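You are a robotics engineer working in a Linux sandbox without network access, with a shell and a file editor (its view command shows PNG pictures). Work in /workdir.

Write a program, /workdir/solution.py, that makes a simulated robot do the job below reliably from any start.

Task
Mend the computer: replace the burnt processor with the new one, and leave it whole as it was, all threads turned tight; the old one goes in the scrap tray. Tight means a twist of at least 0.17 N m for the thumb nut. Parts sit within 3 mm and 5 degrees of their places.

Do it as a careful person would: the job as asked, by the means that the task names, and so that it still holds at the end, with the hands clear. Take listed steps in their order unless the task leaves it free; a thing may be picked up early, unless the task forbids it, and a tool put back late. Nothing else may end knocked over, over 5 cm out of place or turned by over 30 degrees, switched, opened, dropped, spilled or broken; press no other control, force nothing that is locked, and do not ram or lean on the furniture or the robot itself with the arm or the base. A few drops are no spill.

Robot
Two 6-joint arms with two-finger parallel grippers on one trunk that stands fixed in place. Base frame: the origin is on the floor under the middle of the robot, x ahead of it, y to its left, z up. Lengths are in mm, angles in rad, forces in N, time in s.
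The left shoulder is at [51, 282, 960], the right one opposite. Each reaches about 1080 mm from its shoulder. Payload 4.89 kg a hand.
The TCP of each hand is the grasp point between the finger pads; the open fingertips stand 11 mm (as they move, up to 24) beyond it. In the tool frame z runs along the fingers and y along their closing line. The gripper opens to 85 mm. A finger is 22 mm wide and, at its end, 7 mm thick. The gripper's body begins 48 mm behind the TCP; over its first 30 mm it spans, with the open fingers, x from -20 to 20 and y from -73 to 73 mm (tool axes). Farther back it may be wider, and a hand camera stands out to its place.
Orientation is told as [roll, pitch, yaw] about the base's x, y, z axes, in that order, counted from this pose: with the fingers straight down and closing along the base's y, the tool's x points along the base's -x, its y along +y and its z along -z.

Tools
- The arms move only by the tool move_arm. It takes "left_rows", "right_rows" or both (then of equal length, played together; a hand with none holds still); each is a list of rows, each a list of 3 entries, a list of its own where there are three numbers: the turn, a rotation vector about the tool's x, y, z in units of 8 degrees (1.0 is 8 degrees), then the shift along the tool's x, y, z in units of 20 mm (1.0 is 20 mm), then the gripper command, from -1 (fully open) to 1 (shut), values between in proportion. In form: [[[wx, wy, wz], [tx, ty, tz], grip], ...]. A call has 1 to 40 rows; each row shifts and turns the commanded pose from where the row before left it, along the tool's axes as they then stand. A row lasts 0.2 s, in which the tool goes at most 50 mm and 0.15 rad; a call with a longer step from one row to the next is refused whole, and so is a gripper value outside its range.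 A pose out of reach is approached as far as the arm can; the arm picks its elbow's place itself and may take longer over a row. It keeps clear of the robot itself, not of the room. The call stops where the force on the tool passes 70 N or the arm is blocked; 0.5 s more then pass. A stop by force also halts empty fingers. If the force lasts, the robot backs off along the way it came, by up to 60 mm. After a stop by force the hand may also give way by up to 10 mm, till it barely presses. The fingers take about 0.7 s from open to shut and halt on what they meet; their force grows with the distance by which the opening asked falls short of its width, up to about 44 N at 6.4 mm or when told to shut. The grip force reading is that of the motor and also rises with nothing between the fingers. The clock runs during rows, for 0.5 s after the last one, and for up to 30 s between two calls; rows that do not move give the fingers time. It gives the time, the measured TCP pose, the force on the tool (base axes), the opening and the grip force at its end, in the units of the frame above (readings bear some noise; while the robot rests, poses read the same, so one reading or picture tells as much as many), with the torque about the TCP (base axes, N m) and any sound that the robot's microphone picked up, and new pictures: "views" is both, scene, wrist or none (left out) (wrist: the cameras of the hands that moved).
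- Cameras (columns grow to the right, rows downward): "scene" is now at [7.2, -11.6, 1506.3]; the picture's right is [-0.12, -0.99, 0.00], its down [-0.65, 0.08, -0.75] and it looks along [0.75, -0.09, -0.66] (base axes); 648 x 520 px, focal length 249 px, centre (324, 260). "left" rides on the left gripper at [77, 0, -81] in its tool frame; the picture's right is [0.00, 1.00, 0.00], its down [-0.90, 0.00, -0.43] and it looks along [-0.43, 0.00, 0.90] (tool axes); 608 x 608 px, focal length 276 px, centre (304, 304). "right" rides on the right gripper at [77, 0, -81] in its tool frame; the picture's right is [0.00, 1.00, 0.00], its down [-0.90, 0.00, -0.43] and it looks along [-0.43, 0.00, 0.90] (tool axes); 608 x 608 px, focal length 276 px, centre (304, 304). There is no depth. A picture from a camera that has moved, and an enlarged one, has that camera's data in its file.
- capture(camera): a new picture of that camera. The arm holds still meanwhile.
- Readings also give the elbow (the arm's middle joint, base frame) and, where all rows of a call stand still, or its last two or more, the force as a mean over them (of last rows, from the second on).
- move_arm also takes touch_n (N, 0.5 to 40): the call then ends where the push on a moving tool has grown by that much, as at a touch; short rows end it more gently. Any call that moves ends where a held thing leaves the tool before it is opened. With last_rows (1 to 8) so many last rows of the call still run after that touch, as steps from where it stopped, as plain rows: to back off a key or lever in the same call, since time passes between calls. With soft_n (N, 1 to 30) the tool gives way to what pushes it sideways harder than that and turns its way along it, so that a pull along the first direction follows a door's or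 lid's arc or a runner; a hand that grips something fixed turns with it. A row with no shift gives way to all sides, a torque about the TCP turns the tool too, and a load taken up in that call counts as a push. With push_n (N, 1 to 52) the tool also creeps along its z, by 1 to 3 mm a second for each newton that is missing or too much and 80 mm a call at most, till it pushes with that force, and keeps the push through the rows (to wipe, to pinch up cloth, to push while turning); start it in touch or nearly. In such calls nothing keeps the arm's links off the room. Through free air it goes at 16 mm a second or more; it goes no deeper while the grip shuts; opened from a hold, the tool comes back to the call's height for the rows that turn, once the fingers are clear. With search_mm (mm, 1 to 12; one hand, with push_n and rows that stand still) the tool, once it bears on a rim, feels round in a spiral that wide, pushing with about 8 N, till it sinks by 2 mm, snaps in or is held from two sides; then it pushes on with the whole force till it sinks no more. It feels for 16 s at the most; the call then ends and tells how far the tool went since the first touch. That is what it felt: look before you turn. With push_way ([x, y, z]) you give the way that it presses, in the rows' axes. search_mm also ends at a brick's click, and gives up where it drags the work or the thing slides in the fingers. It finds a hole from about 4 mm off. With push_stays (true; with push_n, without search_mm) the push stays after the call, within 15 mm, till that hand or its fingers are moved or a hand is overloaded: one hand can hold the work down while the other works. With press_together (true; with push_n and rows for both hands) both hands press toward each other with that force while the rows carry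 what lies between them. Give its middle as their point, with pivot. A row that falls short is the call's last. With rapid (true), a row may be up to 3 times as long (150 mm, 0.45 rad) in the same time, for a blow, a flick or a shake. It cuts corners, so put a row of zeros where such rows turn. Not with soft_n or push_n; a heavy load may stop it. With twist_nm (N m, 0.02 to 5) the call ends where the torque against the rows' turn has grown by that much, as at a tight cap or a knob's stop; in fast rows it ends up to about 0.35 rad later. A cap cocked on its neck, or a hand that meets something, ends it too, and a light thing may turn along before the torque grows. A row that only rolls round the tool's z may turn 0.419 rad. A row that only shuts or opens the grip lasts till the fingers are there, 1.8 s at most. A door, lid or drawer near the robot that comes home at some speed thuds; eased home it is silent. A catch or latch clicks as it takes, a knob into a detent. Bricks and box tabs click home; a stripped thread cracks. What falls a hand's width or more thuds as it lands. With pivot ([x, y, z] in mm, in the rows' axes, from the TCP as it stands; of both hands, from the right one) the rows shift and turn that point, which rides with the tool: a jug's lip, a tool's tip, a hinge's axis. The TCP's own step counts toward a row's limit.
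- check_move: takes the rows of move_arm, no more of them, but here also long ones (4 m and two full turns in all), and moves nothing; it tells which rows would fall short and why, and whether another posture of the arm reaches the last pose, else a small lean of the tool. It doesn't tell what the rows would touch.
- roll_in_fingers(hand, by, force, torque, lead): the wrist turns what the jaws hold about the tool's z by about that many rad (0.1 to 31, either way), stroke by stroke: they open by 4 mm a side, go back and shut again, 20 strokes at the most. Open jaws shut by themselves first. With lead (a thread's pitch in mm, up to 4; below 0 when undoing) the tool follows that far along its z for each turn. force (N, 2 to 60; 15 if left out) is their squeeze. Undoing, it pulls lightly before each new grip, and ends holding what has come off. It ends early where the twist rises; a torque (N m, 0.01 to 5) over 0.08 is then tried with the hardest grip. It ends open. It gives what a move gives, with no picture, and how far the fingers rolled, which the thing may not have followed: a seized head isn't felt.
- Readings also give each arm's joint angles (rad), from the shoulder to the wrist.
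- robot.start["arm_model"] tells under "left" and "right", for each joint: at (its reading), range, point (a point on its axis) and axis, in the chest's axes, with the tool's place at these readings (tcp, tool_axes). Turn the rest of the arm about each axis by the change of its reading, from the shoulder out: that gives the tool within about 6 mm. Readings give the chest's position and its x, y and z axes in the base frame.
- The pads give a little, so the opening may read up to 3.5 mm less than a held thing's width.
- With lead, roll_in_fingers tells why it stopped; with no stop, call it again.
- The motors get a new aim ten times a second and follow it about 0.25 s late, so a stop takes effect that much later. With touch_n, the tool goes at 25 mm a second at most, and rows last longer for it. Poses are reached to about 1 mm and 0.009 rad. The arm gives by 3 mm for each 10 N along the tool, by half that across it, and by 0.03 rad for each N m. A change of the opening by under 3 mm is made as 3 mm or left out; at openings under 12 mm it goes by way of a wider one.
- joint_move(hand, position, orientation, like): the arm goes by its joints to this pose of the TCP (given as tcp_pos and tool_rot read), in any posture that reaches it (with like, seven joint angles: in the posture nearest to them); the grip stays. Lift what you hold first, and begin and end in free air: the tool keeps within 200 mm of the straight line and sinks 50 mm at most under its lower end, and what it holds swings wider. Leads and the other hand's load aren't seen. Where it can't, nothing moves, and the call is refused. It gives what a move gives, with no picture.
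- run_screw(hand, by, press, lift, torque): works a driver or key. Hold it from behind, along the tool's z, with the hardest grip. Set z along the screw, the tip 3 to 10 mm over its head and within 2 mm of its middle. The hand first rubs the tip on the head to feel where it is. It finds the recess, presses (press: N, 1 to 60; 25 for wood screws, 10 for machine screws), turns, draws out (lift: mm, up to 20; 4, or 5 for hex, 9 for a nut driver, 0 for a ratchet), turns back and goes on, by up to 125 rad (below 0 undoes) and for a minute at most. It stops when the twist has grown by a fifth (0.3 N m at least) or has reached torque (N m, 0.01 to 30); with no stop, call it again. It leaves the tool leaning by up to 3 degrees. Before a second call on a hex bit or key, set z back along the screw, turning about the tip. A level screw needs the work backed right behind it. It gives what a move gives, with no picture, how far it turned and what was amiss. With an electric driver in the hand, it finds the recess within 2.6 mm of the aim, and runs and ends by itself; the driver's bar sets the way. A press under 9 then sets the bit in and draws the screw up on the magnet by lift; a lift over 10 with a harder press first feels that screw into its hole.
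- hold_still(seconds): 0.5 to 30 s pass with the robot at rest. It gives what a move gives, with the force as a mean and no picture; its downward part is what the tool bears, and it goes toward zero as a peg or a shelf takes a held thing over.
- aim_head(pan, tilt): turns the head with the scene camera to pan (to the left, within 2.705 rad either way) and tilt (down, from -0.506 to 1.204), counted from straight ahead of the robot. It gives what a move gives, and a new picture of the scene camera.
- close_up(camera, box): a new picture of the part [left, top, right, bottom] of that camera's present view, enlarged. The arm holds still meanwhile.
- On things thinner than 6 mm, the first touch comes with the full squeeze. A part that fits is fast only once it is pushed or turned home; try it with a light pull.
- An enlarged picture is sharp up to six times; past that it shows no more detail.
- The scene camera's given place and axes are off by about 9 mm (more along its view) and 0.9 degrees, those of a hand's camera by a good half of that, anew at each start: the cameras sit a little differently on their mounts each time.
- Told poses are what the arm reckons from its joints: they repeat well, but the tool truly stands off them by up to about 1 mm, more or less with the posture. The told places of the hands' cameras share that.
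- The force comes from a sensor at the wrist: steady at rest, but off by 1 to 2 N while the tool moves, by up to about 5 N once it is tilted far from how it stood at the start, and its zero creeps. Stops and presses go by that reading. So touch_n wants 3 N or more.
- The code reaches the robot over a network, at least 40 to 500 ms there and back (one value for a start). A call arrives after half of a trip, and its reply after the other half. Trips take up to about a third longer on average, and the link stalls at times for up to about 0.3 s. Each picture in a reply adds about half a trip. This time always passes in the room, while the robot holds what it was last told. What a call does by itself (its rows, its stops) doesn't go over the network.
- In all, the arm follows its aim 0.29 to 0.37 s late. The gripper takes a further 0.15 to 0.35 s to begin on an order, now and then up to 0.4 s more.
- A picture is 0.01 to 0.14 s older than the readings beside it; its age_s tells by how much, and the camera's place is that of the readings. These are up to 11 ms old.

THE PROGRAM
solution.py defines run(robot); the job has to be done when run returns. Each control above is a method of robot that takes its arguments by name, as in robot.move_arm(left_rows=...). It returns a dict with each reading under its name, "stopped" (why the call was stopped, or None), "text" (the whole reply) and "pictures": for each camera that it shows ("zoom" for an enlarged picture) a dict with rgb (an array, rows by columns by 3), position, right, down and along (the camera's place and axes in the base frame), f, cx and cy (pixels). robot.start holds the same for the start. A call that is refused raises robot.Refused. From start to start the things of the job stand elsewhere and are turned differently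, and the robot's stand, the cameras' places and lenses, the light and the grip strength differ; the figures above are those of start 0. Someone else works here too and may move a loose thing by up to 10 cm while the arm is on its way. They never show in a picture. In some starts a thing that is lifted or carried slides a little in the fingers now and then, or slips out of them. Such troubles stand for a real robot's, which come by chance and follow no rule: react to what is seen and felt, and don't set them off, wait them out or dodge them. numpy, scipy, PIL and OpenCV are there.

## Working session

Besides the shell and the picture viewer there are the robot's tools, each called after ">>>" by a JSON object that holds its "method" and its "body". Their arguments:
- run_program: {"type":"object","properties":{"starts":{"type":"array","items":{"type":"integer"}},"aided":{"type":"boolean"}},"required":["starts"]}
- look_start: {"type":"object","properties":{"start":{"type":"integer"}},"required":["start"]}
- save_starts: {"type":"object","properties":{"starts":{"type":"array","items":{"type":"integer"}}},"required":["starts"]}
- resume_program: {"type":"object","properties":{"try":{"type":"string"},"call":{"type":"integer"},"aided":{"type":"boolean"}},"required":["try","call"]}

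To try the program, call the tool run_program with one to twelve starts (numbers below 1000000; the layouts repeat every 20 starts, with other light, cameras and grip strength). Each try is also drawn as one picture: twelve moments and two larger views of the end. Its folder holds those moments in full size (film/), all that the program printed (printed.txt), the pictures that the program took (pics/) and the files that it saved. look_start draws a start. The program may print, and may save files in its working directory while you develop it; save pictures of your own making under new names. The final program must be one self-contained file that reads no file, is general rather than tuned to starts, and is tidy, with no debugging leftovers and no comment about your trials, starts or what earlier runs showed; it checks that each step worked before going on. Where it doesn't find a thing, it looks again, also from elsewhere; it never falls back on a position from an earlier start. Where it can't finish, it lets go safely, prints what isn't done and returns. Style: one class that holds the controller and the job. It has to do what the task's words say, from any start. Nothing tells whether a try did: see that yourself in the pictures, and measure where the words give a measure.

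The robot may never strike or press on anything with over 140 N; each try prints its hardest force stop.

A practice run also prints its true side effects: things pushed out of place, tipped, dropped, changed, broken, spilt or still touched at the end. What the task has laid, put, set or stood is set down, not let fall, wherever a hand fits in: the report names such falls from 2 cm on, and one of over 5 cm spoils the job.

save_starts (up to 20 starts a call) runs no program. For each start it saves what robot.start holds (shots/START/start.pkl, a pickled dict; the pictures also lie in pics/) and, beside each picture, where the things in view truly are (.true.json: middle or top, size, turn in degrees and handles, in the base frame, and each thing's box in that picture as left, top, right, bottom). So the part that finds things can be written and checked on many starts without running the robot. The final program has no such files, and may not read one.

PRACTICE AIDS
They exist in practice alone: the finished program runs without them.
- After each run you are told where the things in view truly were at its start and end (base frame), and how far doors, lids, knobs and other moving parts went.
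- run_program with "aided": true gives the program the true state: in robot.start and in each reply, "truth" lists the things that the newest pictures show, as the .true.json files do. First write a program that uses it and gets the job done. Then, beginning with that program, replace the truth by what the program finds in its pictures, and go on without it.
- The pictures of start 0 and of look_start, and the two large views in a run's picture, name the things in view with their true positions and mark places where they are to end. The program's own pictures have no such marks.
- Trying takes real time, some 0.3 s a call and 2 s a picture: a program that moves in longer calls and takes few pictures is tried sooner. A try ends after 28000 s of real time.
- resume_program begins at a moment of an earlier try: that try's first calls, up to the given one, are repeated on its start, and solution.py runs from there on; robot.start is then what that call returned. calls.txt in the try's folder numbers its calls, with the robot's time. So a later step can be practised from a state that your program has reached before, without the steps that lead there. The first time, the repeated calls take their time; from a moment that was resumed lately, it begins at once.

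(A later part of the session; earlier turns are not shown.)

```bash
cd /workdir; sed -n 1,420p dev/main.py
```

```text
"""Replace the burnt processor of the computer that lies on the blue work mat.

Poses are 4x4 matrices in the mat's frame: the origin is in its middle, z points up from its
top, lengths are in mm. A part's frame lies in the middle of its underside. A hand's frame is
its tool frame turned so that z points up, and y along the closing line, when the fingers hang.
"""
from itertools import product
from types import SimpleNamespace

import cv2
import numpy as np
from numpy.lib.stride_tricks import sliding_window_view
from numpy.linalg import inv, norm
from scipy.ndimage import gaussian_filter1d
from scipy.optimize import least_squares
from scipy.spatial.transform import Rotation


def frame(place=(0, 0, 0), turn=(0, 0, 0)):
    pose = np.eye(4)
    pose[:3, :3] = Rotation.from_rotvec(turn).as_matrix()
    pose[:3, 3] = place
    return pose


def flat(place=(0, 0, 0), yaw=0.0):
    return frame(place, (0, 0, yaw))


def raised(pose, height):
    return frame((0, 0, height)) @ pose


def carried(pose, points):
    return np.asarray(points, float) @ pose[:3, :3].T + pose[:3, 3]


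def twist_of(pose):
    return np.r_[pose[:3, 3], Rotation.from_matrix(pose[:3, :3]).as_rotvec()]


def lean_of(pose):
    """The rotation vector that tips the vertical onto the pose's z axis."""
    axis = np.cross((0, 0, 1), pose[:3, 2])
    return axis / max(norm(axis), 1e-9) * np.arctan2(norm(axis), pose[2, 2])


def yaw_of(pose):
    upright = frame(turn=-lean_of(pose)) @ pose
    return np.arctan2(upright[1, 0], upright[0, 0])


def wrapped(angle, period=2 * np.pi):
    return (angle + period / 2) % period - period / 2


def first(option):
    return option[0]


def rim(points, normals, z, wall):
    """The edge of a level face at these points and, where it has a wall, the foot of that.

    A row holds a point, the direction of the edge, and the normals of the two faces that meet
    there, each as long as its face is wide.
    """
    faces = [(z, (0, 0, 10))] + [(z - wall, (0, 0, -10))] * bool(wall)
    return [((x, y, height), (-ny, nx, 0), face, (wall * nx, wall * ny, 0) if wall else face)
            for height, face in faces for (x, y), (nx, ny) in zip(points, normals)]


def edge(normal, offset, ends, z, wall=0.0):
    nx, ny = normal
    along = np.linspace(*ends, max(2, int(min(abs(ends[1] - ends[0]) / 1.5, 40))))
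    points = [(nx * offset + abs(ny) * s, ny * offset + abs(nx) * s) for s in along]
    return rim(points, [normal] * len(along), z, wall)


def oblong(half_x, half_y, z, wall=0.0, at=(0, 0), corner=1.5):
    rows = []
    for sign in (-1, 1):
        rows += edge((sign, 0), half_x + sign * at[0],
                     (at[1] - half_y + corner, at[1] + half_y - corner), z, wall)
        rows += edge((0, sign), half_y + sign * at[1],
                     (at[0] - half_x + corner, at[0] + half_x - corner), z, wall)
    return rows


def circle(count):
    angles = np.linspace(0, 2 * np.pi, count, endpoint=False)
    return np.c_[np.cos(angles), np.sin(angles)]


def ring(radius, z, wall=0.0, at=(0, 0)):
    normals = circle(int(10 + 3 * radius))
    return rim(at + radius * normals, normals, z, wall)


def collar(radius, z, wall):
    """A round edge that shows only where its wall does."""
    return [(point, way, side, side) for point, way, _, side in ring(radius, z, wall) if point[2] == z]


def posts(corners, low, high):
    """The upright edges of a prism whose corners are given counter-clockwise."""
    sides = np.roll(corners, -1, 0) - corners
    normals = np.c_[sides[:, 1], -sides[:, 0], np.zeros(len(sides))]
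    return [((*corner, z), (0, 0, 1), normals[k - 1], normals[k])
            for k, corner in enumerate(corners) for z in np.arange(low + 1, high - 0.5, 1.3)]


def beneath(rows):
    """The same edges on a face that looks down."""
    return list(np.array(rows) * ((1, 1, 1), (1, 1, 1), (1, 1, -1), (1, 1, -1)))


def shape(name, size, period, edges, levels=(0,), body=np.eye(4), **details):
    return SimpleNamespace(name=name, size=np.array(size, float), period=period, body=body,
                           edges=np.array(edges, float), levels=np.array(levels), **details)


def piece(name, size, period, edges, level, rests=(), **details):
    return shape(name, size, period, edges, (0, CIRCUIT_BOARD, level) + rests, level=level, **details)


def lying(kind, turn, period, more_edges, **details):
    """The shape of a part that has fallen over by this turn; body is the part's pose in it."""
    half = abs(frame(turn=turn)[:3, :3]) @ (kind.size * (1, 1, 0.5))
    body = frame((0, 0, half[2]), turn) @ flat((0, 0, -kind.size[2] / 2))
    edges = np.array(list(kind.edges) + more_edges) @ body[:3, :3].T
    edges[:, 0] += body[:3, 3]
    return shape(kind.name, half * (1, 1, 2), period, edges, kind.levels, body, level=0, entry=0,
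                 **details)


def item(name, *kinds):
    return SimpleNamespace(name=name, kinds=kinds, kind=kinds[0], pose=None, home=None,
                           fallen=False, views=[], missed=[])


def sighting(kind, pose, support=0.0, views=()):
    """A way in which a thing may lie. Its odds are best if it lies flat on a known level."""
    oddity = 0.08 * (abs(kind.levels - pose[2, 3]).min() > 0.01) + 0.08 * (norm(lean_of(pose)) > 0.01)
    return SimpleNamespace(kind=kind, pose=pose, support=support, odds=support - oddity, views=views)


def likeliest(sightings):
    return sorted(sightings, key=lambda seen: -seen.odds)


MAT = np.array([155.0, 270.0])    # half size of the blue field
GRID = 50                         # spacing of the lines printed on it
TRAY_FLOOR = 4.0
CIRCUIT_BOARD = 16.0              # height of its top
RAILS = 8.0                       # height of the rails under the new processor
STUD = 42.0                       # from the middle of the socket
STUD_TOP = 85.0
SQUARE = np.array([(1, 1), (-1, 1), (-1, -1), (1, -1)])

# The parts. size: half width, half length and height. period: the turn after which a part looks
# the same. level: the height of its underside in the computer. tip: how high over its underside
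# the fingertips grip it. entry: how far over its level it has to be lifted to come clear.
NUT = piece('nut', (12.3, 12.3, 14.7), 0, ring(12.3, 14.7, 10) + ring(3.3, 14.7),
            level=74.7, tip=5.3, entry=10.5)
BAR = piece('bar', (8, 52, 6), np.pi,
            oblong(7.95, 51.85, 6, 5) + ring(3.7, 6, at=(0, STUD)) + ring(3.7, 6, at=(0, -STUD)),
            level=68.7, tip=0.3, entry=16.5)
FAN = piece('fan', (25, 25, 12), np.pi / 2,
            oblong(24.95, 24.95, 12, 12) + ring(23.65, 12) + ring(9, 11.6)
            + sum((ring(2.1, 12, at=at) for at in 20.5 * SQUARE), []),
            level=55.8, tip=6.3, entry=6.0)
COOLER = piece('cooler', (28, 50, 38.2), np.pi,
               sum((ring(7.5, 38.2, at=(0, s * STUD)) + ring(3.55, 38.2, at=(0, s * STUD))
                    + edge((s, 0), 27.45, (-19, 19), 31.2) + edge((0, s), 26.9, (-19, 19), 31.2)
                    for s in (-1, 1)), []),
               level=30.3, tip=11.0, entry=55.0)
CHIP = piece('chip', (20, 20, 6), np.pi / 2, oblong(20, 20, 1.9, 1.7) + oblong(16.4, 16.4, 6),
             level=24.2, rests=(TRAY_FLOOR, RAILS), tip=-2.7, entry=7.0)
TRAY = shape('tray', (42.5, 50, 22), np.pi,
             oblong(42.5, 50, 22, corner=13) + oblong(39.5, 47, 22, corner=10))
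SOCKET = shape('socket', (25, 48, 28.2), np.pi,
               sum((edge((0, s), 25, (-24, 24), 28.2) + edge((s, 0), 25, (13, 24), 28.2)
                    + edge((s, 0), 25, (-24, -13), 28.2) + ring(5.9, 30.1, at=(0, s * STUD))
                    for s in (-1, 1)), []))
BOARD = shape('board', (120, 105, 16), 2 * np.pi,
              oblong(95, 95, 6.4, at=(25, -10)) + oblong(85, 85, 16.4, at=(25, -10))
              + oblong(13, 14, 18.4, at=(68, -4)) + ring(10, 19.4, at=(69, -44)))

# How parts may lie after a fall. righting: the turn that brings them back toward upright.
# inset: where along their y the fingertips grip them for it, if the hand has to lean far over.
SIDEWAYS, OVER, QUARTER = (-np.pi / 2, 0, 0), (np.pi, 0, 0), (np.pi / 2, 0, 0)
NECK = collar(7, -0.2, 4.9) + beneath(ring(3.3, -0.2))
STRUTS = beneath(ring(23.65, 0) + ring(10.4, 0.5) + sum((ring(2.1, 0, at=at) for at in 20.5 * SQUARE), []))
NUTS = (NUT,
        lying(NUT, SIDEWAYS, 2 * np.pi, NECK + posts(12.4 * circle(80), 4.7, 14.7) + posts(7 * circle(40), 0, 4),
              tip=1.0, righting=QUARTER, inset=-0.5),
        lying(NUT, OVER, 0, NECK + collar(7, 4.7, 4.9), tip=1.0, righting=QUARTER, inset=-5.5))
FANS = (FAN,
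        lying(FAN, SIDEWAYS, 2 * np.pi, posts(24.95 * SQUARE, 0, 12), tip=14.0, righting=QUARTER, inset=1.0),
        lying(FAN, OVER, np.pi / 2, STRUTS, tip=1.0, righting=QUARTER, inset=-8.0))
CHIPS = (CHIP, lying(CHIP, OVER, np.pi / 2, [], tip=-0.5, righting=(1.85, 0, 0), inset=2.0))
BARS = (BAR, lying(BAR, (0, np.pi / 2, 0), 2 * np.pi, posts(SQUARE * (7.95, 51.85), 1, 6),
                   tip=10.5, righting=(0, -0.65, 0), inset=None))
STEEP = 1.0                       # rad that the hand leans to turn a part over

# What stands up from the mainboard, whose frame lies under the socket: middle, half size, top.
BOARD_BLOCKS = (((25, -10), (95, 95), 17), ((25, -78), (76, 11), 47), ((100, 5), (11, 70), 48),
                ((-12, 66), (29, 5), 30), ((72, 49), (5, 16), 30),
                ((0, STUD), (4, 4), STUD_TOP), ((0, -STUD), (4, 4), STUD_TOP))
# Points on the yellow corner of the processor, and on the yellow mark beside the socket.
MARKS = {'chip': ((-18.2, 18.2, 2), (-14, 14, 6), (-13, 13.5, 6)),
         'socket': ((-31, 32, 16), (-30, 33, 16), (-32, 31, 16))}
PITCH = 1.0                       # of the studs' thread
TIGHT = 0.17                      # N m that the task asks of a nut
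TWIST = 0.27                      # N m that it is given
PULL = 8.0                        # N that lift any part, but not the computer
SPREAD = 11.0                     # by how much the fingers open wider than a part
TRIES = 12

SIDES = {'left': 1, 'right': -1}
TOOL_AXES = np.array([-1, 1, -1])    # signs that take a hand's axes to its tool's
WRIST_RANGE = 2.8
FINEST_STEP = np.array([0.65, 0.65, 0.65, 0.006, 0.006, 0.006])
LEVEL_AXES, UPRIGHT_AXES, ALL_AXES = (0, 1, 5), (0, 1, 2, 5), range(6)
# Where the left hand looks at the grid from; the right one mirrors it: place, lean and yaw.
STANCES = (((-40, 150, 185), (0, 0), 0), ((-40, 150, 175), (0, 0), 1.1),
           ((-40, 150, 170), (0, 0), 2.2), ((-60, 40, 150), (0, 0), 1.6),
           ((-70, -150, 160), (0, 0), 0.8), ((-80, -60, 150), (0, 0), -1.2),
           ((-80, 130, 165), (0, 0), -2.2), ((-90, 190, 135), (0, 0), -1.4),
           ((-70, 160, 150), (0, -0.45), -0.3), ((-60, 190, 160), (0.35, 0), 0),
           ((10, 150, 170), (-0.25, -0.25), 0.3))


class Job:
    """The controller of both arms, and the repair done with it."""

    def __init__(self, robot):
        self.robot = robot
        self.state = robot.start
        self.hand = 'right'
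        self.aim = {hand: self.told(hand) for hand in SIDES}
        self.opening = dict.fromkeys(SIDES, 85.0)
        self.base = {hand: np.eye(4) for hand in SIDES}
        self.lens = {hand: self.view_of(robot.start['pictures'][hand]) for hand in SIDES}
        self.mount = {hand: inv(self.aim[hand]) @ self.lens[hand].pose for hand in SIDES}
        self.sight = {}
        self.load, self.hold = None, None
        self.overviews, self.stands = [], []
        self.board, self.tray = item('mainboard', BOARD), item('scrap tray', TRAY)
        self.new, self.burnt = item('new processor', *CHIPS), item('burnt processor', *CHIPS)
        self.nuts = [item('first nut', *NUTS), item('second nut', *NUTS)]
        self.stack = [item('cooler', COOLER), item('fan', *FANS), item('clamp bar', *BARS)] + self.nuts
        self.parts = [self.new, self.burnt] + self.stack
        self.things = [self.board, self.tray] + self.parts
        self.seat = np.eye(4)

    # ---------------------------------------------------------------- moving

    def told(self, hand):
        """The hand's pose in the base frame, as its arm reckons it."""
        turn = Rotation.from_euler('xyz', self.state[hand + '_tool_rot']).as_rotvec()
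        return frame(self.state[hand + '_tcp_pos'], turn)

    def where(self):
        return self.base[self.hand] @ self.told(self.hand)

    def aimed(self):
        return self.base[self.hand] @ self.aim[self.hand]

    def posture(self, hand, pose):
        """The mm of reach left at a pose, and how far the last joint is from its middle."""
        told = inv(self.base[hand]) @ pose
        wrist = carried(told, (0, 0, 242)) - (60, 420 * SIDES[hand], 960)
        heading = (np.arctan2(wrist[1], wrist[0])
                   + SIDES[hand] * np.arcsin(133.3 / max(norm(wrist[:2]), 134)))
        across = np.array([-np.sin(heading), np.cos(heading), 0])
        outward = np.cross(across, told[:3, 2])
        outward /= norm(outward)
        stretch = wrist - across * (wrist @ across) - 99.7 * outward
        headroom = carried(pose, (0, 0, 242))[2] - 99.7 * outward[2] - 150
        return min(817 - norm(stretch), headroom), np.arctan2(-outward @ told[:3, 1], outward @ told[:3, 0])

    def spare(self, hand, pose):
        """How well a hand reaches a pose and the air over it, in mm; below zero it does not."""
        reach, winding = self.posture(hand, raised(pose, 45))
        return min(reach - 2, 400 * (WRIST_RANGE + 0.1 - abs(winding)))

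    @staticmethod
    def strain(spare):
        """What it costs to work with so little reach to spare."""
        return np.interp(spare, (0, 12, 50), (30, 14, 0))

    def effort(self, hand, pose):
        """What it costs to change to this hand and to roll its wrist to a pose."""
        now = self.base[hand] @ self.aim[hand]
        return 2.5 * abs(self.posture(hand, pose)[1] - self.posture(hand, now)[1]) + 8 * (hand != self.hand)

    def wound(self, hand, pose, winding):
        return pose @ flat(yaw=winding - self.posture(hand, pose)[1])

    def row(self, step=np.zeros(6)):
        shift, turn = step[:3] * TOOL_AXES / 20, step[3:] * TOOL_AXES / np.radians(8)
        return [turn.tolist(), shift.tolist(), 1 - 2 * self.opening[self.hand] / 85]

    def play(self, rows, **limits):
        """Run rows; gives why they were stopped, or ''. Notes a load that has left the fingers."""
        self.state = self.robot.move_arm(**{self.hand + '_rows': rows}, **limits)
        stop = self.state['stopped'] or ('out of reach' * ('out of reach' in self.state['text']))
        if self.load and 'left the tool' in stop:
            self.state = self.robot.move_arm(**{self.hand + '_rows': [self.row()]})
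        if self.load and self.gap() < 1.2 * self.load.kind.size[0] - 1:
            print('The', self.load.name, 'has slipped out of the fingers.')
            self.load.fallen = True
            self.release()
            return 'slipped'
        return stop

    def follow(self, path, **limits):
        hand = self.hand
        path = [inv(self.base[hand]) @ pose for pose in path]
        for done in range(0, len(path), 40):
            poses = [self.aim[hand]] + path[done:done + 40]
            stop = self.play([self.row(twist_of(inv(a) @ b)) for a, b in zip(poses, poses[1:])],
                             **limits)
            self.aim[hand] = self.told(hand) if stop else poses[-1]
            if "row's line" in stop:
                way = (poses[-1] - poses[0])[:3, 3]
                share = (self.told(hand) - poses[0])[:3, 3] @ way / (way @ way)
                self.aim[hand] = frame(share * way) @ poses[0]
            if stop:
                return stop
        return ''

    def between(self, start, goal, step):
        """Poses on the straight way, with the wrist turning the way that its range allows."""
        turn = yaw_of(goal) - yaw_of(start)
        winding = self.posture(self.hand, goal)[1] - self.posture(self.hand, start)[1]
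        turn = winding + wrapped(turn - winding)
        shift, tipping = (goal - start)[:3, 3], lean_of(goal) - lean_of(start)
        count = int(max(norm(shift) / step, (abs(turn) + norm(tipping)) / 0.14)) + 1
        return [frame(start[:3, 3] + share * shift, lean_of(start) + share * tipping)
                @ flat(yaw=yaw_of(start) + share * turn) for share in np.linspace(0, 1, count + 1)]

    def line(self, goal, step=30, **limits):
        return self.follow(self.between(self.aimed(), goal, step)[1:], **limits)

    def anchor(self):
        """Take the arm's reading as its aim, where they differ by more than its finest step."""
        aim, told = self.aim[self.hand], self.told(self.hand)
        error = np.r_[(told - aim)[:3, 3], twist_of(told @ inv(aim))[3:]]
        shift, turn = np.split(error * (abs(error) > FINEST_STEP), 2)
        self.aim[self.hand] = frame(aim[:3, 3] + shift, turn) @ frame(turn=twist_of(aim)[3:])

    def line_up(self, goal):
        """Come exactly over a goal, a little lower than the hand is now."""
        self.anchor()
        self.line(raised(goal, self.aimed()[2, 3] - goal[2, 3] - 3), 3, touch_n=6)

    def lower(self, goal, force=4.0):
        """Go gently down till the goal or a touch; gives the height left."""
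        for _ in range(2):
            before = self.where()[2, 3]
            stop = self.line(goal, 2.5, touch_n=force)
            left = self.where()[2, 3] - goal[2, 3]
            if not stop or left < 5 or before - self.where()[2, 3] < 2:
                break
        return left

    def roll(self, angle, **limits):
        count = int(abs(angle) / 0.4) + 1
        start = self.aim[self.hand]
        stop = self.play([self.row(np.r_[np.zeros(5), angle / count])] * count, **limits)
        self.aim[self.hand] = self.told(self.hand) if stop else start @ flat(yaw=angle)
        return stop

    def wind(self, winding, **limits):
        return self.roll(winding - self.posture(self.hand, self.aimed())[1], **limits)

    def fingers(self, opening):
        self.opening[self.hand] = min(opening, 85.0)
        self.play([self.row()])

    def gap(self):
        return self.state[self.hand + '_opening']

    @staticmethod
    def fingertips(opening):
        """How far the fingertips stand beyond the TCP."""
        return np.interp(opening, (0, 24, 40, 56, 70, 85), (23.9, 23.7, 22.6, 19.7, 16.1, 11))

    def hand_points(self, opening):
        """Points on the underside of the fingers, the gripper's body and the camera."""
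        half, tip = opening / 2, -self.fingertips(opening)
        quarter = ((11, half, tip), (11, half + 7, tip), (0, half + 4, tip), (11, half + 13, tip + 20),
                   (18, half + 30, tip + 45), (30, 73, 48), (30, 36, 48), (30, 0, 48), (45, 40, 110),
                   (60, 40, 180), (60, 40, 260))
        return np.array([(sx * x, sy * y, z) for x, y, z in quarter for sx, sy in SQUARE]
                        + [(x, y, 58) for x in (-60, -97) for y in (-20, 20)])

    @staticmethod
    def hull(kind, heights=(0, 1)):
        """Points on the underside and the top of the box round a part."""
        across = (np.linspace(-half, half, 2 + int(half / 4)) for half in kind.size[:2])
        return np.array(list(product(*across, kind.size[2] * np.array(heights))))

    def distances(self, points, but=None):
        """For each obstacle and point: the level distance between them, and the height over it."""
        boxes = [(flat(), (0, 0), 0)] + [(pose, CHIP.size[:2], RAILS) for pose in self.stands]
        for thing in self.things:
            if thing.pose is None or thing is but or thing is self.load:
                continue
            if thing is self.board:
                boxes += [(thing.pose @ flat((*at, 0)), half, top) for at, half, top in BOARD_BLOCKS]
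            else:
                footing = flat((*thing.pose[:2, 3], 0), yaw_of(thing.pose))
                extent = abs(carried(inv(footing) @ thing.pose, self.hull(thing.kind))).max(0)
                boxes.append((footing, extent[:2], extent[2]))
        outside = np.array([abs(carried(inv(pose), points)[..., :2]) - half for pose, half, _ in boxes])
        return (norm(np.maximum(outside, 0), axis=-1) + np.minimum(outside.max(-1), 0),
                np.array([points[..., 2] - top for _, _, top in boxes]))
```

```bash
cd /workdir; sed -n 420,800p dev/main.py
```

```text
                np.array([points[..., 2] - top for _, _, top in boxes]))

    def crowding(self, pose, thing):
        """How many obstacles the hand, open for the thing, would touch or nearly touch at a pose."""
        points = carried(pose, self.hand_points(2 * thing.kind.size[0] + SPREAD))
        return np.clip(1 - np.maximum(*self.distances(points, thing)).min(1) / 6, 0, 1).sum()

    def lift_needed(self, poses, floor):
        """How much higher each pose has to be for the hand and its load to pass over everything."""
        points = self.hand_points(self.gap())
        if self.load:
            points = np.r_[points, carried(self.hold, self.hull(self.load.kind))]
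        points = np.array([carried(pose, points) for pose in poses])
        level, over = self.distances(points)
        lack = np.where(level < 20, 12 - over, 0).max((0, 2))
        return np.maximum(np.maximum(lack, floor - points[..., 2].min(1)), 0)

    def travel(self, goal):
        """Rise, pass over what lies between and come down to the goal; gives whether it got there."""
        self.anchor()
        path = self.between(self.aimed(), goal, 28)
        far = norm((goal - path[0])[:2, 3]) > 25 or norm(lean_of(goal) - lean_of(path[0])) > 0.5
        own = np.array([pose[2, 3] for pose in path])
        heights = own + self.lift_needed(path, 45 if far else 0)
        heights = np.minimum(np.maximum.accumulate(heights), np.maximum.accumulate(heights[::-1])[::-1])
        index = np.arange(len(path))
        heights = (heights - 22 * abs(index[:, None] - index)).max(1)
        path = [raised(pose, lift) for pose, lift in zip(path, heights - own)]
        stop = heights[0] - own[0] > 1 and self.line(path[0], 20)
        stop = stop or self.follow(path[1:])
        if not stop and heights[-1] - own[-1] > 1:
            stop = self.line(goal, 5, touch_n=6)
        return not stop

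    def withdraw(self):
        self.travel(self.base[self.hand] @ flat((540, 430 * SIDES[self.hand], 1030)))

    def use(self, hand):
        if hand != self.hand:
            self.withdraw()
            self.hand = hand

    # ---------------------------------------------------------------- seeing

    @staticmethod
    def view_of(picture):
        axes = np.column_stack([picture[key] for key in ('right', 'down', 'along')])
        return SimpleNamespace(rgb=np.asarray(picture['rgb'], np.float32), f=picture['f'],
                               centre=np.array([picture['cx'], picture['cy']], float),
                               pose=frame(picture['position'], Rotation.from_matrix(axes).as_rotvec()))

    def placed(self, picture):
        """The view in a picture by the hand in use, with the camera's pose in the mat's frame."""
        view, (before, after) = self.view_of(picture), self.sight[self.hand]
        view.told, view.pose = view.pose, before @ view.pose @ after
        return view

    def capture(self):
        return self.placed(self.robot.capture(camera=self.hand)['pictures'][self.hand])

    def close_up(self, kind, pose, margin):
        """An enlarged picture, by the hand in use, of the place where a part should be."""
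        lens = self.lens[self.hand]
        lens.pose = self.where() @ self.mount[self.hand]
        corners = list(product(*((-h - margin, h + margin) for h in kind.size[:2]), (0, kind.size[2])))
        spots = self.pixels(lens, carried(pose, corners))
        width = min(lens.rgb.shape[:2])
        side = int(np.clip(np.ptp(spots, axis=0).max(), width / 6, width))
        left, top = np.clip((spots.min(0) + spots.max(0) - side) / 2, 0, width - side).astype(int).tolist()
        reply = self.robot.close_up(camera=self.hand, box=[left, top, left + side, top + side])
        return self.placed(reply['pictures']['zoom'])

    @staticmethod
    def pixels(view, points):
        local = (points - view.pose[:3, 3]) @ view.pose[:3, :3]
        return view.centre + view.f * local[..., :2] / np.maximum(local[..., 2:], 1.0)

    @staticmethod
    def on_plane(view, pixels, z):
        rays = np.c_[(pixels - view.centre) / view.f, np.ones(len(pixels))] @ view.pose[:3, :3].T
        return view.pose[:3, 3] + rays * (z - view.pose[2, 3]) / np.minimum(rays[:, 2:], -1e-3)

    @staticmethod
    def sample(view, pixels):
        where = (pixels.reshape(len(pixels), -1, 2) - 0.5).astype(np.float32)
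        values = cv2.remap(view.rgb, where, None, cv2.INTER_LINEAR, borderMode=cv2.BORDER_REPLICATE)
        return values.reshape(pixels.shape[:-1] + (3,))

    @staticmethod
    def is_blue(rgb):
        red, green, blue = np.moveaxis(rgb, -1, 0)
        return (blue - red > 0.2 * blue) & (blue > 1.1 * green) & (blue > 50)

    @staticmethod
    def peaks(profiles, steps):
        """Where along each profile it is highest, between its samples, and how high it is there."""
        inner = profiles[:, 1:-1]
        summits = np.where((inner >= profiles[:, :-2]) & (inner > profiles[:, 2:]), inner, 0)
        index, rows = summits.argmax(1), np.arange(len(profiles))
        before, top, after = (profiles[rows, index + k] for k in range(3))
        shift = np.clip(0.5 * (before - after) / (before - 2 * top + after - 1e-9), -1, 1)
        return steps[index + 1] + shift * (steps[1] - steps[0]), summits[rows, index]

    def tint(self, view, pose, points):
        return np.median(self.sample(view, self.pixels(view, carried(pose, points))), axis=0) + 1

    @staticmethod
    def outline(view, kind, pose):
        """The points of the edges that the camera sees, and their directions, in the part's frame."""
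        to_eye = carried(inv(pose), view.pose[:3, 3]) - kind.edges[:, 0]
        along, one, other = np.einsum('nij,nj->in', kind.edges[:, 1:], to_eye) / norm(to_eye, axis=1)
        seen = ((one * other < 0) | (np.minimum(one, other) > 1.1)) & (abs(along) < 0.75)
        return kind.edges[seen, 0], kind.edges[seen, 1]

    def match(self, view, kind, variants, span, cell):
        """Slide each pose variant over a level square. Gives (score, pose) pairs, best first."""
        eye, top = view.pose[:3, 3], np.median(kind.edges[kind.edges[:, 2, 2] > -1, 0, 2])
        plane = np.median([pose[2, 3] for pose in variants]) + top
        drawings = []
        for pose in variants:
            points, ways = self.outline(view, kind, pose)
            some = slice(None, None, 1 + len(points) // 160)
            ends = (self.on_plane(view, self.pixels(view, carried(pose, p[some])), plane)[:, :2]
                    for p in (points, points + ways))
            drawings.append(tuple(ends))
        steps = int(span / cell)
        drawn = np.concatenate([points for points, _ in drawings])
        corner = drawn.min(0) - (steps + 1) * cell
        count = ((drawn.max(0) - corner) / cell).astype(int) + steps + 3
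        x, y = corner[:, None, None] + np.indices(count) * cell
        blur = 0.4 * cell * view.f / (eye[2] - plane)
        smooth = SimpleNamespace(rgb=cv2.GaussianBlur(view.rgb, (0, 0), blur))
        image = self.sample(smooth, self.pixels(view, np.dstack([x, y, 0 * x + plane])))
        dx, dy = (cv2.Sobel(image, -1, *order) / 8 for order in ((0, 1), (1, 0)))
        xx, yy, xy = (cv2.GaussianBlur((a * b).sum(2), (0, 0), 0.8)
                      for a, b in ((dx, dx), (dy, dy), (dx, dy)))
        angles = np.arange(16, dtype=np.float32)[:, None, None] * np.float32(np.pi / 8)
        fits = ((yy - xx) * np.cos(angles) - 2 * xy * np.sin(angles)) / (xx + yy + 80)
        windows = sliding_window_view(fits, (2 * steps + 1,) * 2, axis=(1, 2))
        found = []
        for pose, (points, ahead) in zip(variants, drawings):
            row, column = np.round((points - corner) / cell).astype(int).T - steps
            way = np.round(np.arctan2(*(ahead - points).T[::-1]) * 16 / np.pi).astype(int) % 16
            scores = windows[way, row, column].mean(0)
            for _ in range(2):
                peak = np.array(np.unravel_index(scores.argmax(), scores.shape))
                shift = (peak - steps) * cell * (eye[2] - pose[2, 3] - top) / (eye[2] - plane)
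                found.append((scores.max(), flat((*shift, 0)) @ pose))
                scores[tuple(map(slice, np.maximum(peak - 8, 0), peak + 9))] = 0
        return sorted(found, key=first, reverse=True)

    def trace(self, view, kind, pose, reach):
        """Look for each edge point up to reach mm across its edge."""
        points, ways = self.outline(view, kind, pose)
        spots = self.pixels(view, carried(pose, points))
        along = self.pixels(view, carried(pose, points + ways)) - spots
        along /= norm(along, axis=1, keepdims=True) + 1e-9
        across = along[:, ::-1] * (1, -1)
        scale = view.f / norm(carried(pose, points).mean(0) - view.pose[:3, 3])
        sharpness = max(1.0, 0.16 * scale)
        steps = np.arange(-1, 1.001, 0.5 / (reach * scale + 3)) * (reach * scale + 3)
        strip = (spots[:, None, None] + across[:, None, None] * steps[:, None, None]
                 + along[:, None, None] * np.linspace(-0.6, 0.6, 5)[:, None] * scale)
        slope = gaussian_filter1d(self.sample(view, strip).mean(2), 2 * sharpness, 1, order=1)
        contrast = norm(slope, axis=2) * 5 * sharpness
        nearness = np.exp(-0.5 * (steps / (reach * scale)) ** 2)
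        offset, strength = self.peaks(np.sqrt(contrast) * nearness, steps)
        inside = ((spots > 6) & (spots < np.array(view.rgb.shape[1::-1]) - 6)).all(1)
        good = inside & (strength ** 2 > 12)
        return SimpleNamespace(view=view, points=points[good], across=across[good] / scale,
                               spots=(spots + across * offset[:, None])[good], slack=max(0.35, 0.5 / scale),
                               tried=max(inside.sum(), 0.6 * len(points)))

    def misses(self, trace, pose):
        spots = self.pixels(trace.view, carried(pose, trace.points))
        return ((spots - trace.spots) * trace.across).sum(1)

    def fit(self, views, kind, pose, free=LEVEL_AXES, reaches=(2.0, 1.0, 0.6)):
        """Adjust the free axes of the pose (x, y, z and the turns about them) to the edges seen.

        Gives the pose and, for the worst view, the share of the edges that lie where it says.
        """
        free = [axis for axis in free if axis != 5 or kind.period]
        units = np.array([1, 1, 1, 0.02, 0.02, 0.02])

        def moved(values):
            change = np.zeros(6)
            change[free] = values
            return pose @ frame(*np.split(change * units, 2))

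        def errors(values):
            trial = moved(values)
            return np.concatenate([self.misses(trace, trial) for trace in traces] + [0.02 * values])

        for reach in reaches:
            traces = [self.trace(view, kind, pose, reach) for view in views]
            pose = moved(least_squares(errors, np.zeros(len(free)), loss='cauchy',
                                       f_scale=reach / 4, max_nfev=15).x)
        return pose, min((abs(self.misses(t, pose)) < t.slack).sum() / t.tried for t in traces)

    def judged(self, views, kind, pose):
        """A sighting with the support of its worst view, each view being allowed a small shift."""
        fits = [self.fit([view], kind, pose, (0, 1), (1.0, 0.6)) for view in views]
        return sighting(kind, pose, min(share * (norm((own - pose)[:3, 3]) < 1.4) for own, share in fits), views)

    def refine(self, views, kind, pose):
        """Fit a pose: flat and on a known level, unless the views clearly show it otherwise."""
        upright = flat(pose[:3, 3], yaw_of(pose))
        if kind in (BOARD, SOCKET):
            return self.judged(views, kind, self.fit(views, kind, raised(upright, -pose[2, 3]))[0])
        floating = self.fit(views, kind, upright, UPRIGHT_AXES)[0]
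        leaning = self.fit(views, kind, pose, ALL_AXES)[0]
        poses = [floating] + [leaning] * int(norm(lean_of(leaning)) > 0.06)
        for start, slack in ((floating, 1.5),) if len(views) > 1 else ((floating, 3.0), (upright, 3.0)):
            step = min(kind.levels - start[2, 3], key=abs)
            if abs(step) < slack:
                poses.append(self.fit(views, kind, raised(start, step))[0])
        return likeliest(self.judged(views, kind, pose) for pose in poses)[0]

    def ranged(self, seen, view):
        """The pose on a sighting's line of sight that a second view bears out best."""
        def agreement(pose):
            trace = self.trace(view, seen.kind, pose, 1.0)
            return (abs(self.misses(trace, pose)) < 0.7).sum() / trace.tried

        if seen.odds == seen.support:
            return seen.pose
        ray = (seen.views[0].pose - seen.pose)[:3, 3]
        return max((flat(ray * rise / ray[2]) @ seen.pose for rise in np.arange(-12, 13, 1.5)), key=agreement)

    def turned_to_mark(self, view, kind, pose):
        """The pose, turned by quarters till the yellow mark is where it belongs; None if unclear."""
        turned = [pose @ flat(yaw=quarters * np.pi / 2) for quarters in range(4)]
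        tints = np.array([self.tint(view, option, MARKS[kind.name]) for option in turned])
        yellowness = (tints[:, :2].min(1) - tints[:, 2]) / tints.max(1)
        return turned[yellowness.argmax()] if np.diff(np.sort(yellowness))[-1] > 0.2 else None

    def has_colours(self, thing, view, kind, pose):
        def tint(rows):
            return self.tint(view, body, np.array(rows)[:, 0])

        body = pose @ kind.body
        eye = carried(inv(body), view.pose[:3, 3])
        facing = eye[2] / norm(eye)
        if kind.name == 'chip':
            rim, lid = tint(oblong(18.2, 18.2, 2, corner=8)), tint(oblong(14, 14, 6, corner=8))
            if facing < 0.3:
                return True
            if thing is self.new:
                return rim[1] > rim[0] and lid[0] > 1.3 * rim[0] and np.ptp(lid) < 0.35 * lid.max()
            return rim[0] > rim[1]
        if kind.name == 'fan':
            z = 12 * (facing > 0)
            hub, casing = tint(ring(5, z)), tint(ring(24.3, z))
            return (np.ptp(casing) < 0.3 * casing.max() + 15
                    and (abs(facing) < 0.2 or (hub.sum() > 1.15 * casing.sum()) == (facing > 0)))
        if kind.name == 'bar':
            red, green, _ = tint(oblong(4, 28, 6) if facing > 0.5 else oblong(0.5, 28, 3.5))
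            return red > 1.1 * green
        if kind.name == 'nut':
            steel = tint(ring(8, 14.7) if facing > 0.5 else ring(9.5, 4.7) if facing < -0.5 else ring(5, 9.7))
            return np.ptp(steel) < 0.5 * steel.max()
        if kind is COOLER:
            red, _, blue = tint(ring(5.7, 38.2, at=(0, STUD)) + ring(5.7, 38.2, at=(0, -STUD)))
            return red > 1.05 * blue
        if kind is TRAY:
            red, green, blue = tint(oblong(41, 48.5, 22, corner=12))
            return min(red, green) > 1.08 * blue and red > 0.85 * green
        return True

    def may_be(self, thing, seen):
        return (-15 < seen.pose[2, 3] < STUD_TOP + 15 and not self.is_other(thing, seen.pose)
                and all(self.has_colours(thing, view, seen.kind, seen.pose) for view in seen.views))

    def is_other(self, thing, pose):
        """Whether the thing's twin is known to be at this pose."""
        return any(other is not thing and other.kinds == thing.kinds and other.pose is not None
                   and norm((other.pose - pose)[:3, 3] * (1, 1, 0.3)) < 8 for other in self.things)

    def candidates(self, thing, view, kind, guess, heights, span, cell, leans=(0,)):
        """The likeliest poses round a guess, at any turn and at these heights and leans."""
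        count = max(1, int(kind.period * norm(kind.size[:2]) / (2.2 * cell))) | 1
        yaws = yaw_of(guess) + kind.period * (np.arange(count) - count // 2) / count
        tips = [frame(turn=(*(lean * way), 0)) for lean in leans for way in circle(8 if lean else 1)]
        turned = [flat(yaw=yaw) @ tip for yaw in yaws for tip in tips]
        variants = [flat((*guess[:2, 3], z)) @ pose for z in heights for pose in turned]
        poses = []
        for score, pose in self.match(view, kind, variants, span, cell):
            alike = sum(norm((pose - other)[:2, 3]) < 10 for other in poses)
            if score > 0.3 and len(poses) < 4 and alike < 3 and not self.is_other(thing, pose):
                poses.append(pose)
        return poses

    def best_fit(self, thing, view, kind, poses):
        """The best sighting, in a list, that the view bears out from one of these poses."""
        found = []
        for pose in poses:
            if norm(lean_of(pose)) > 0.1:
                pose = self.fit([view], kind, pose, ALL_AXES, (4.0, 2.0))[0]
            elif pose[2, 3] not in kind.levels:
                pose = self.fit([view], kind, pose, UPRIGHT_AXES, (2.0, 1.2))[0]
            seen = self.refine([view], kind, pose)
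            if seen.support > 0.6 and self.may_be(thing, seen):
                found.append(seen)
                if seen.odds > 0.8:
                    break
        return likeliest(found)[:1]

    def recognise(self, thing, view, guess):
        """The ways in which the thing may lie near the guess in a close view."""
        anywhere = np.arange(-7, STUD_TOP + 10, 12) if thing in self.parts else [0]
        stages = [[(guess.kind, [guess.pose[2, 3]], 14, 1.2 if thing is self.board else 0.7)],
                  [(thing.kind, anywhere, 32, 1.2)]]
        if thing.fallen:
            stages = [stages[0] + [(kind, (0, CIRCUIT_BOARD), 40, 1.0) for kind in thing.kinds],
                      [(kind, anywhere, 40, 1.2) for kind in thing.kinds],
                      [(kind, anywhere[1::2], 40, 1.5, (0.3, 0.6)) for kind in thing.kinds]]
        found = []
        for searches in stages:
            for kind, *search in searches:
                found += self.best_fit(thing, view, kind, self.candidates(thing, view, kind, guess.pose, *search))
            if any(seen.odds > 0.74 for seen in found):
                break
        for seen in found:
            if thing is self.new and seen.kind is CHIP:
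                seen.pose = self.turned_to_mark(view, CHIP, seen.pose)
        return [seen for seen in found if seen.pose is not None]

    def vantage(self, point, distance, earlier=()):
        """Bring a hand camera to look down on a point, from another side than earlier views did."""
        def bearing(camera):
            return (camera[:3, 3] - point) / norm(camera[:3, 3] - point)

        options = []
        for hand in [self.hand] if self.load else SIDES:
            toward = carried(self.base[hand], (60, 420 * SIDES[hand], 0))[:2] - point[:2]
            axis = np.array([-toward[1], toward[0], 0]) / norm(toward)
            stand_off = flat((77 - (0.12 if self.load else 0.28) * distance, 0, distance - 81))
            poses = [frame(point, lean * axis) @ flat(yaw=yaw) @ stand_off
                     for lean in (0, 0.2, 0.4, 0.6) for yaw in np.arange(8) * np.pi / 4]
            for pose, lift in zip(poses, self.lift_needed(poses, 70)):
                pose = raised(pose, lift)
                reach, winding = self.posture(hand, pose)
                parallax = min([0.4] + [norm(bearing(pose @ self.mount[hand]) - bearing(view.pose))
                                        for view in earlier])
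                if reach > 5 and abs(winding) < WRIST_RANGE - 0.3:
                    options.append((60 * norm(lean_of(pose)) + 5 * abs(np.sin(2 * yaw_of(pose)))
                                    + self.effort(hand, pose) - 0.3 * min(reach, 70) - 120 * parallax,
                                    hand, pose))
        if not options:
            return False
        _, hand, pose = min(options, key=first)
        self.use(hand)
        self.travel(pose)
        return True

    def confirm(self, thing, sightings, least):
        """Note how the thing lies, if one of these sightings has enough support; gives whether so."""
        for seen in likeliest(sightings)[:1]:
            if seen.support > least:
                thing.kind, thing.pose, thing.views = seen.kind, seen.pose, seen.views[-2:]
                thing.fallen &= seen.kind is not thing.kinds[0] or seen.odds < seen.support
                return True
        return False

    def is_still_there(self, thing):
        views = thing.views + [self.close_up(thing.kind, thing.pose, 6)]
        return self.confirm(thing, [self.refine(views, thing.kind, thing.pose)], 0.5)

    def inspect(self, thing, guess, looks=1):
        """Look closely at where the thing should be, till views from two sides agree on its pose."""
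        taken, found = [], []
        while len(taken) < (5 if found else looks):
            middle = (25, -10, 16) if thing is self.board else (0, 0, guess.kind.size[2])
            if not self.vantage(carried(guess.pose, middle), 260 if thing is self.board else 180, taken):
                break
            view = self.close_up(guess.kind, guess.pose, 45 if thing.fallen else 10 if found else 26)
            latest = self.recognise(thing, view, guess)
            pairs = [self.refine([seen.views[0], other], seen.kind, self.ranged(seen, other))
                     for seen, other in [*product(found, [view]), *product(latest, taken[-1:])]]
            if self.confirm(thing, [seen for seen in pairs if self.may_be(thing, seen)], 0.6):
```

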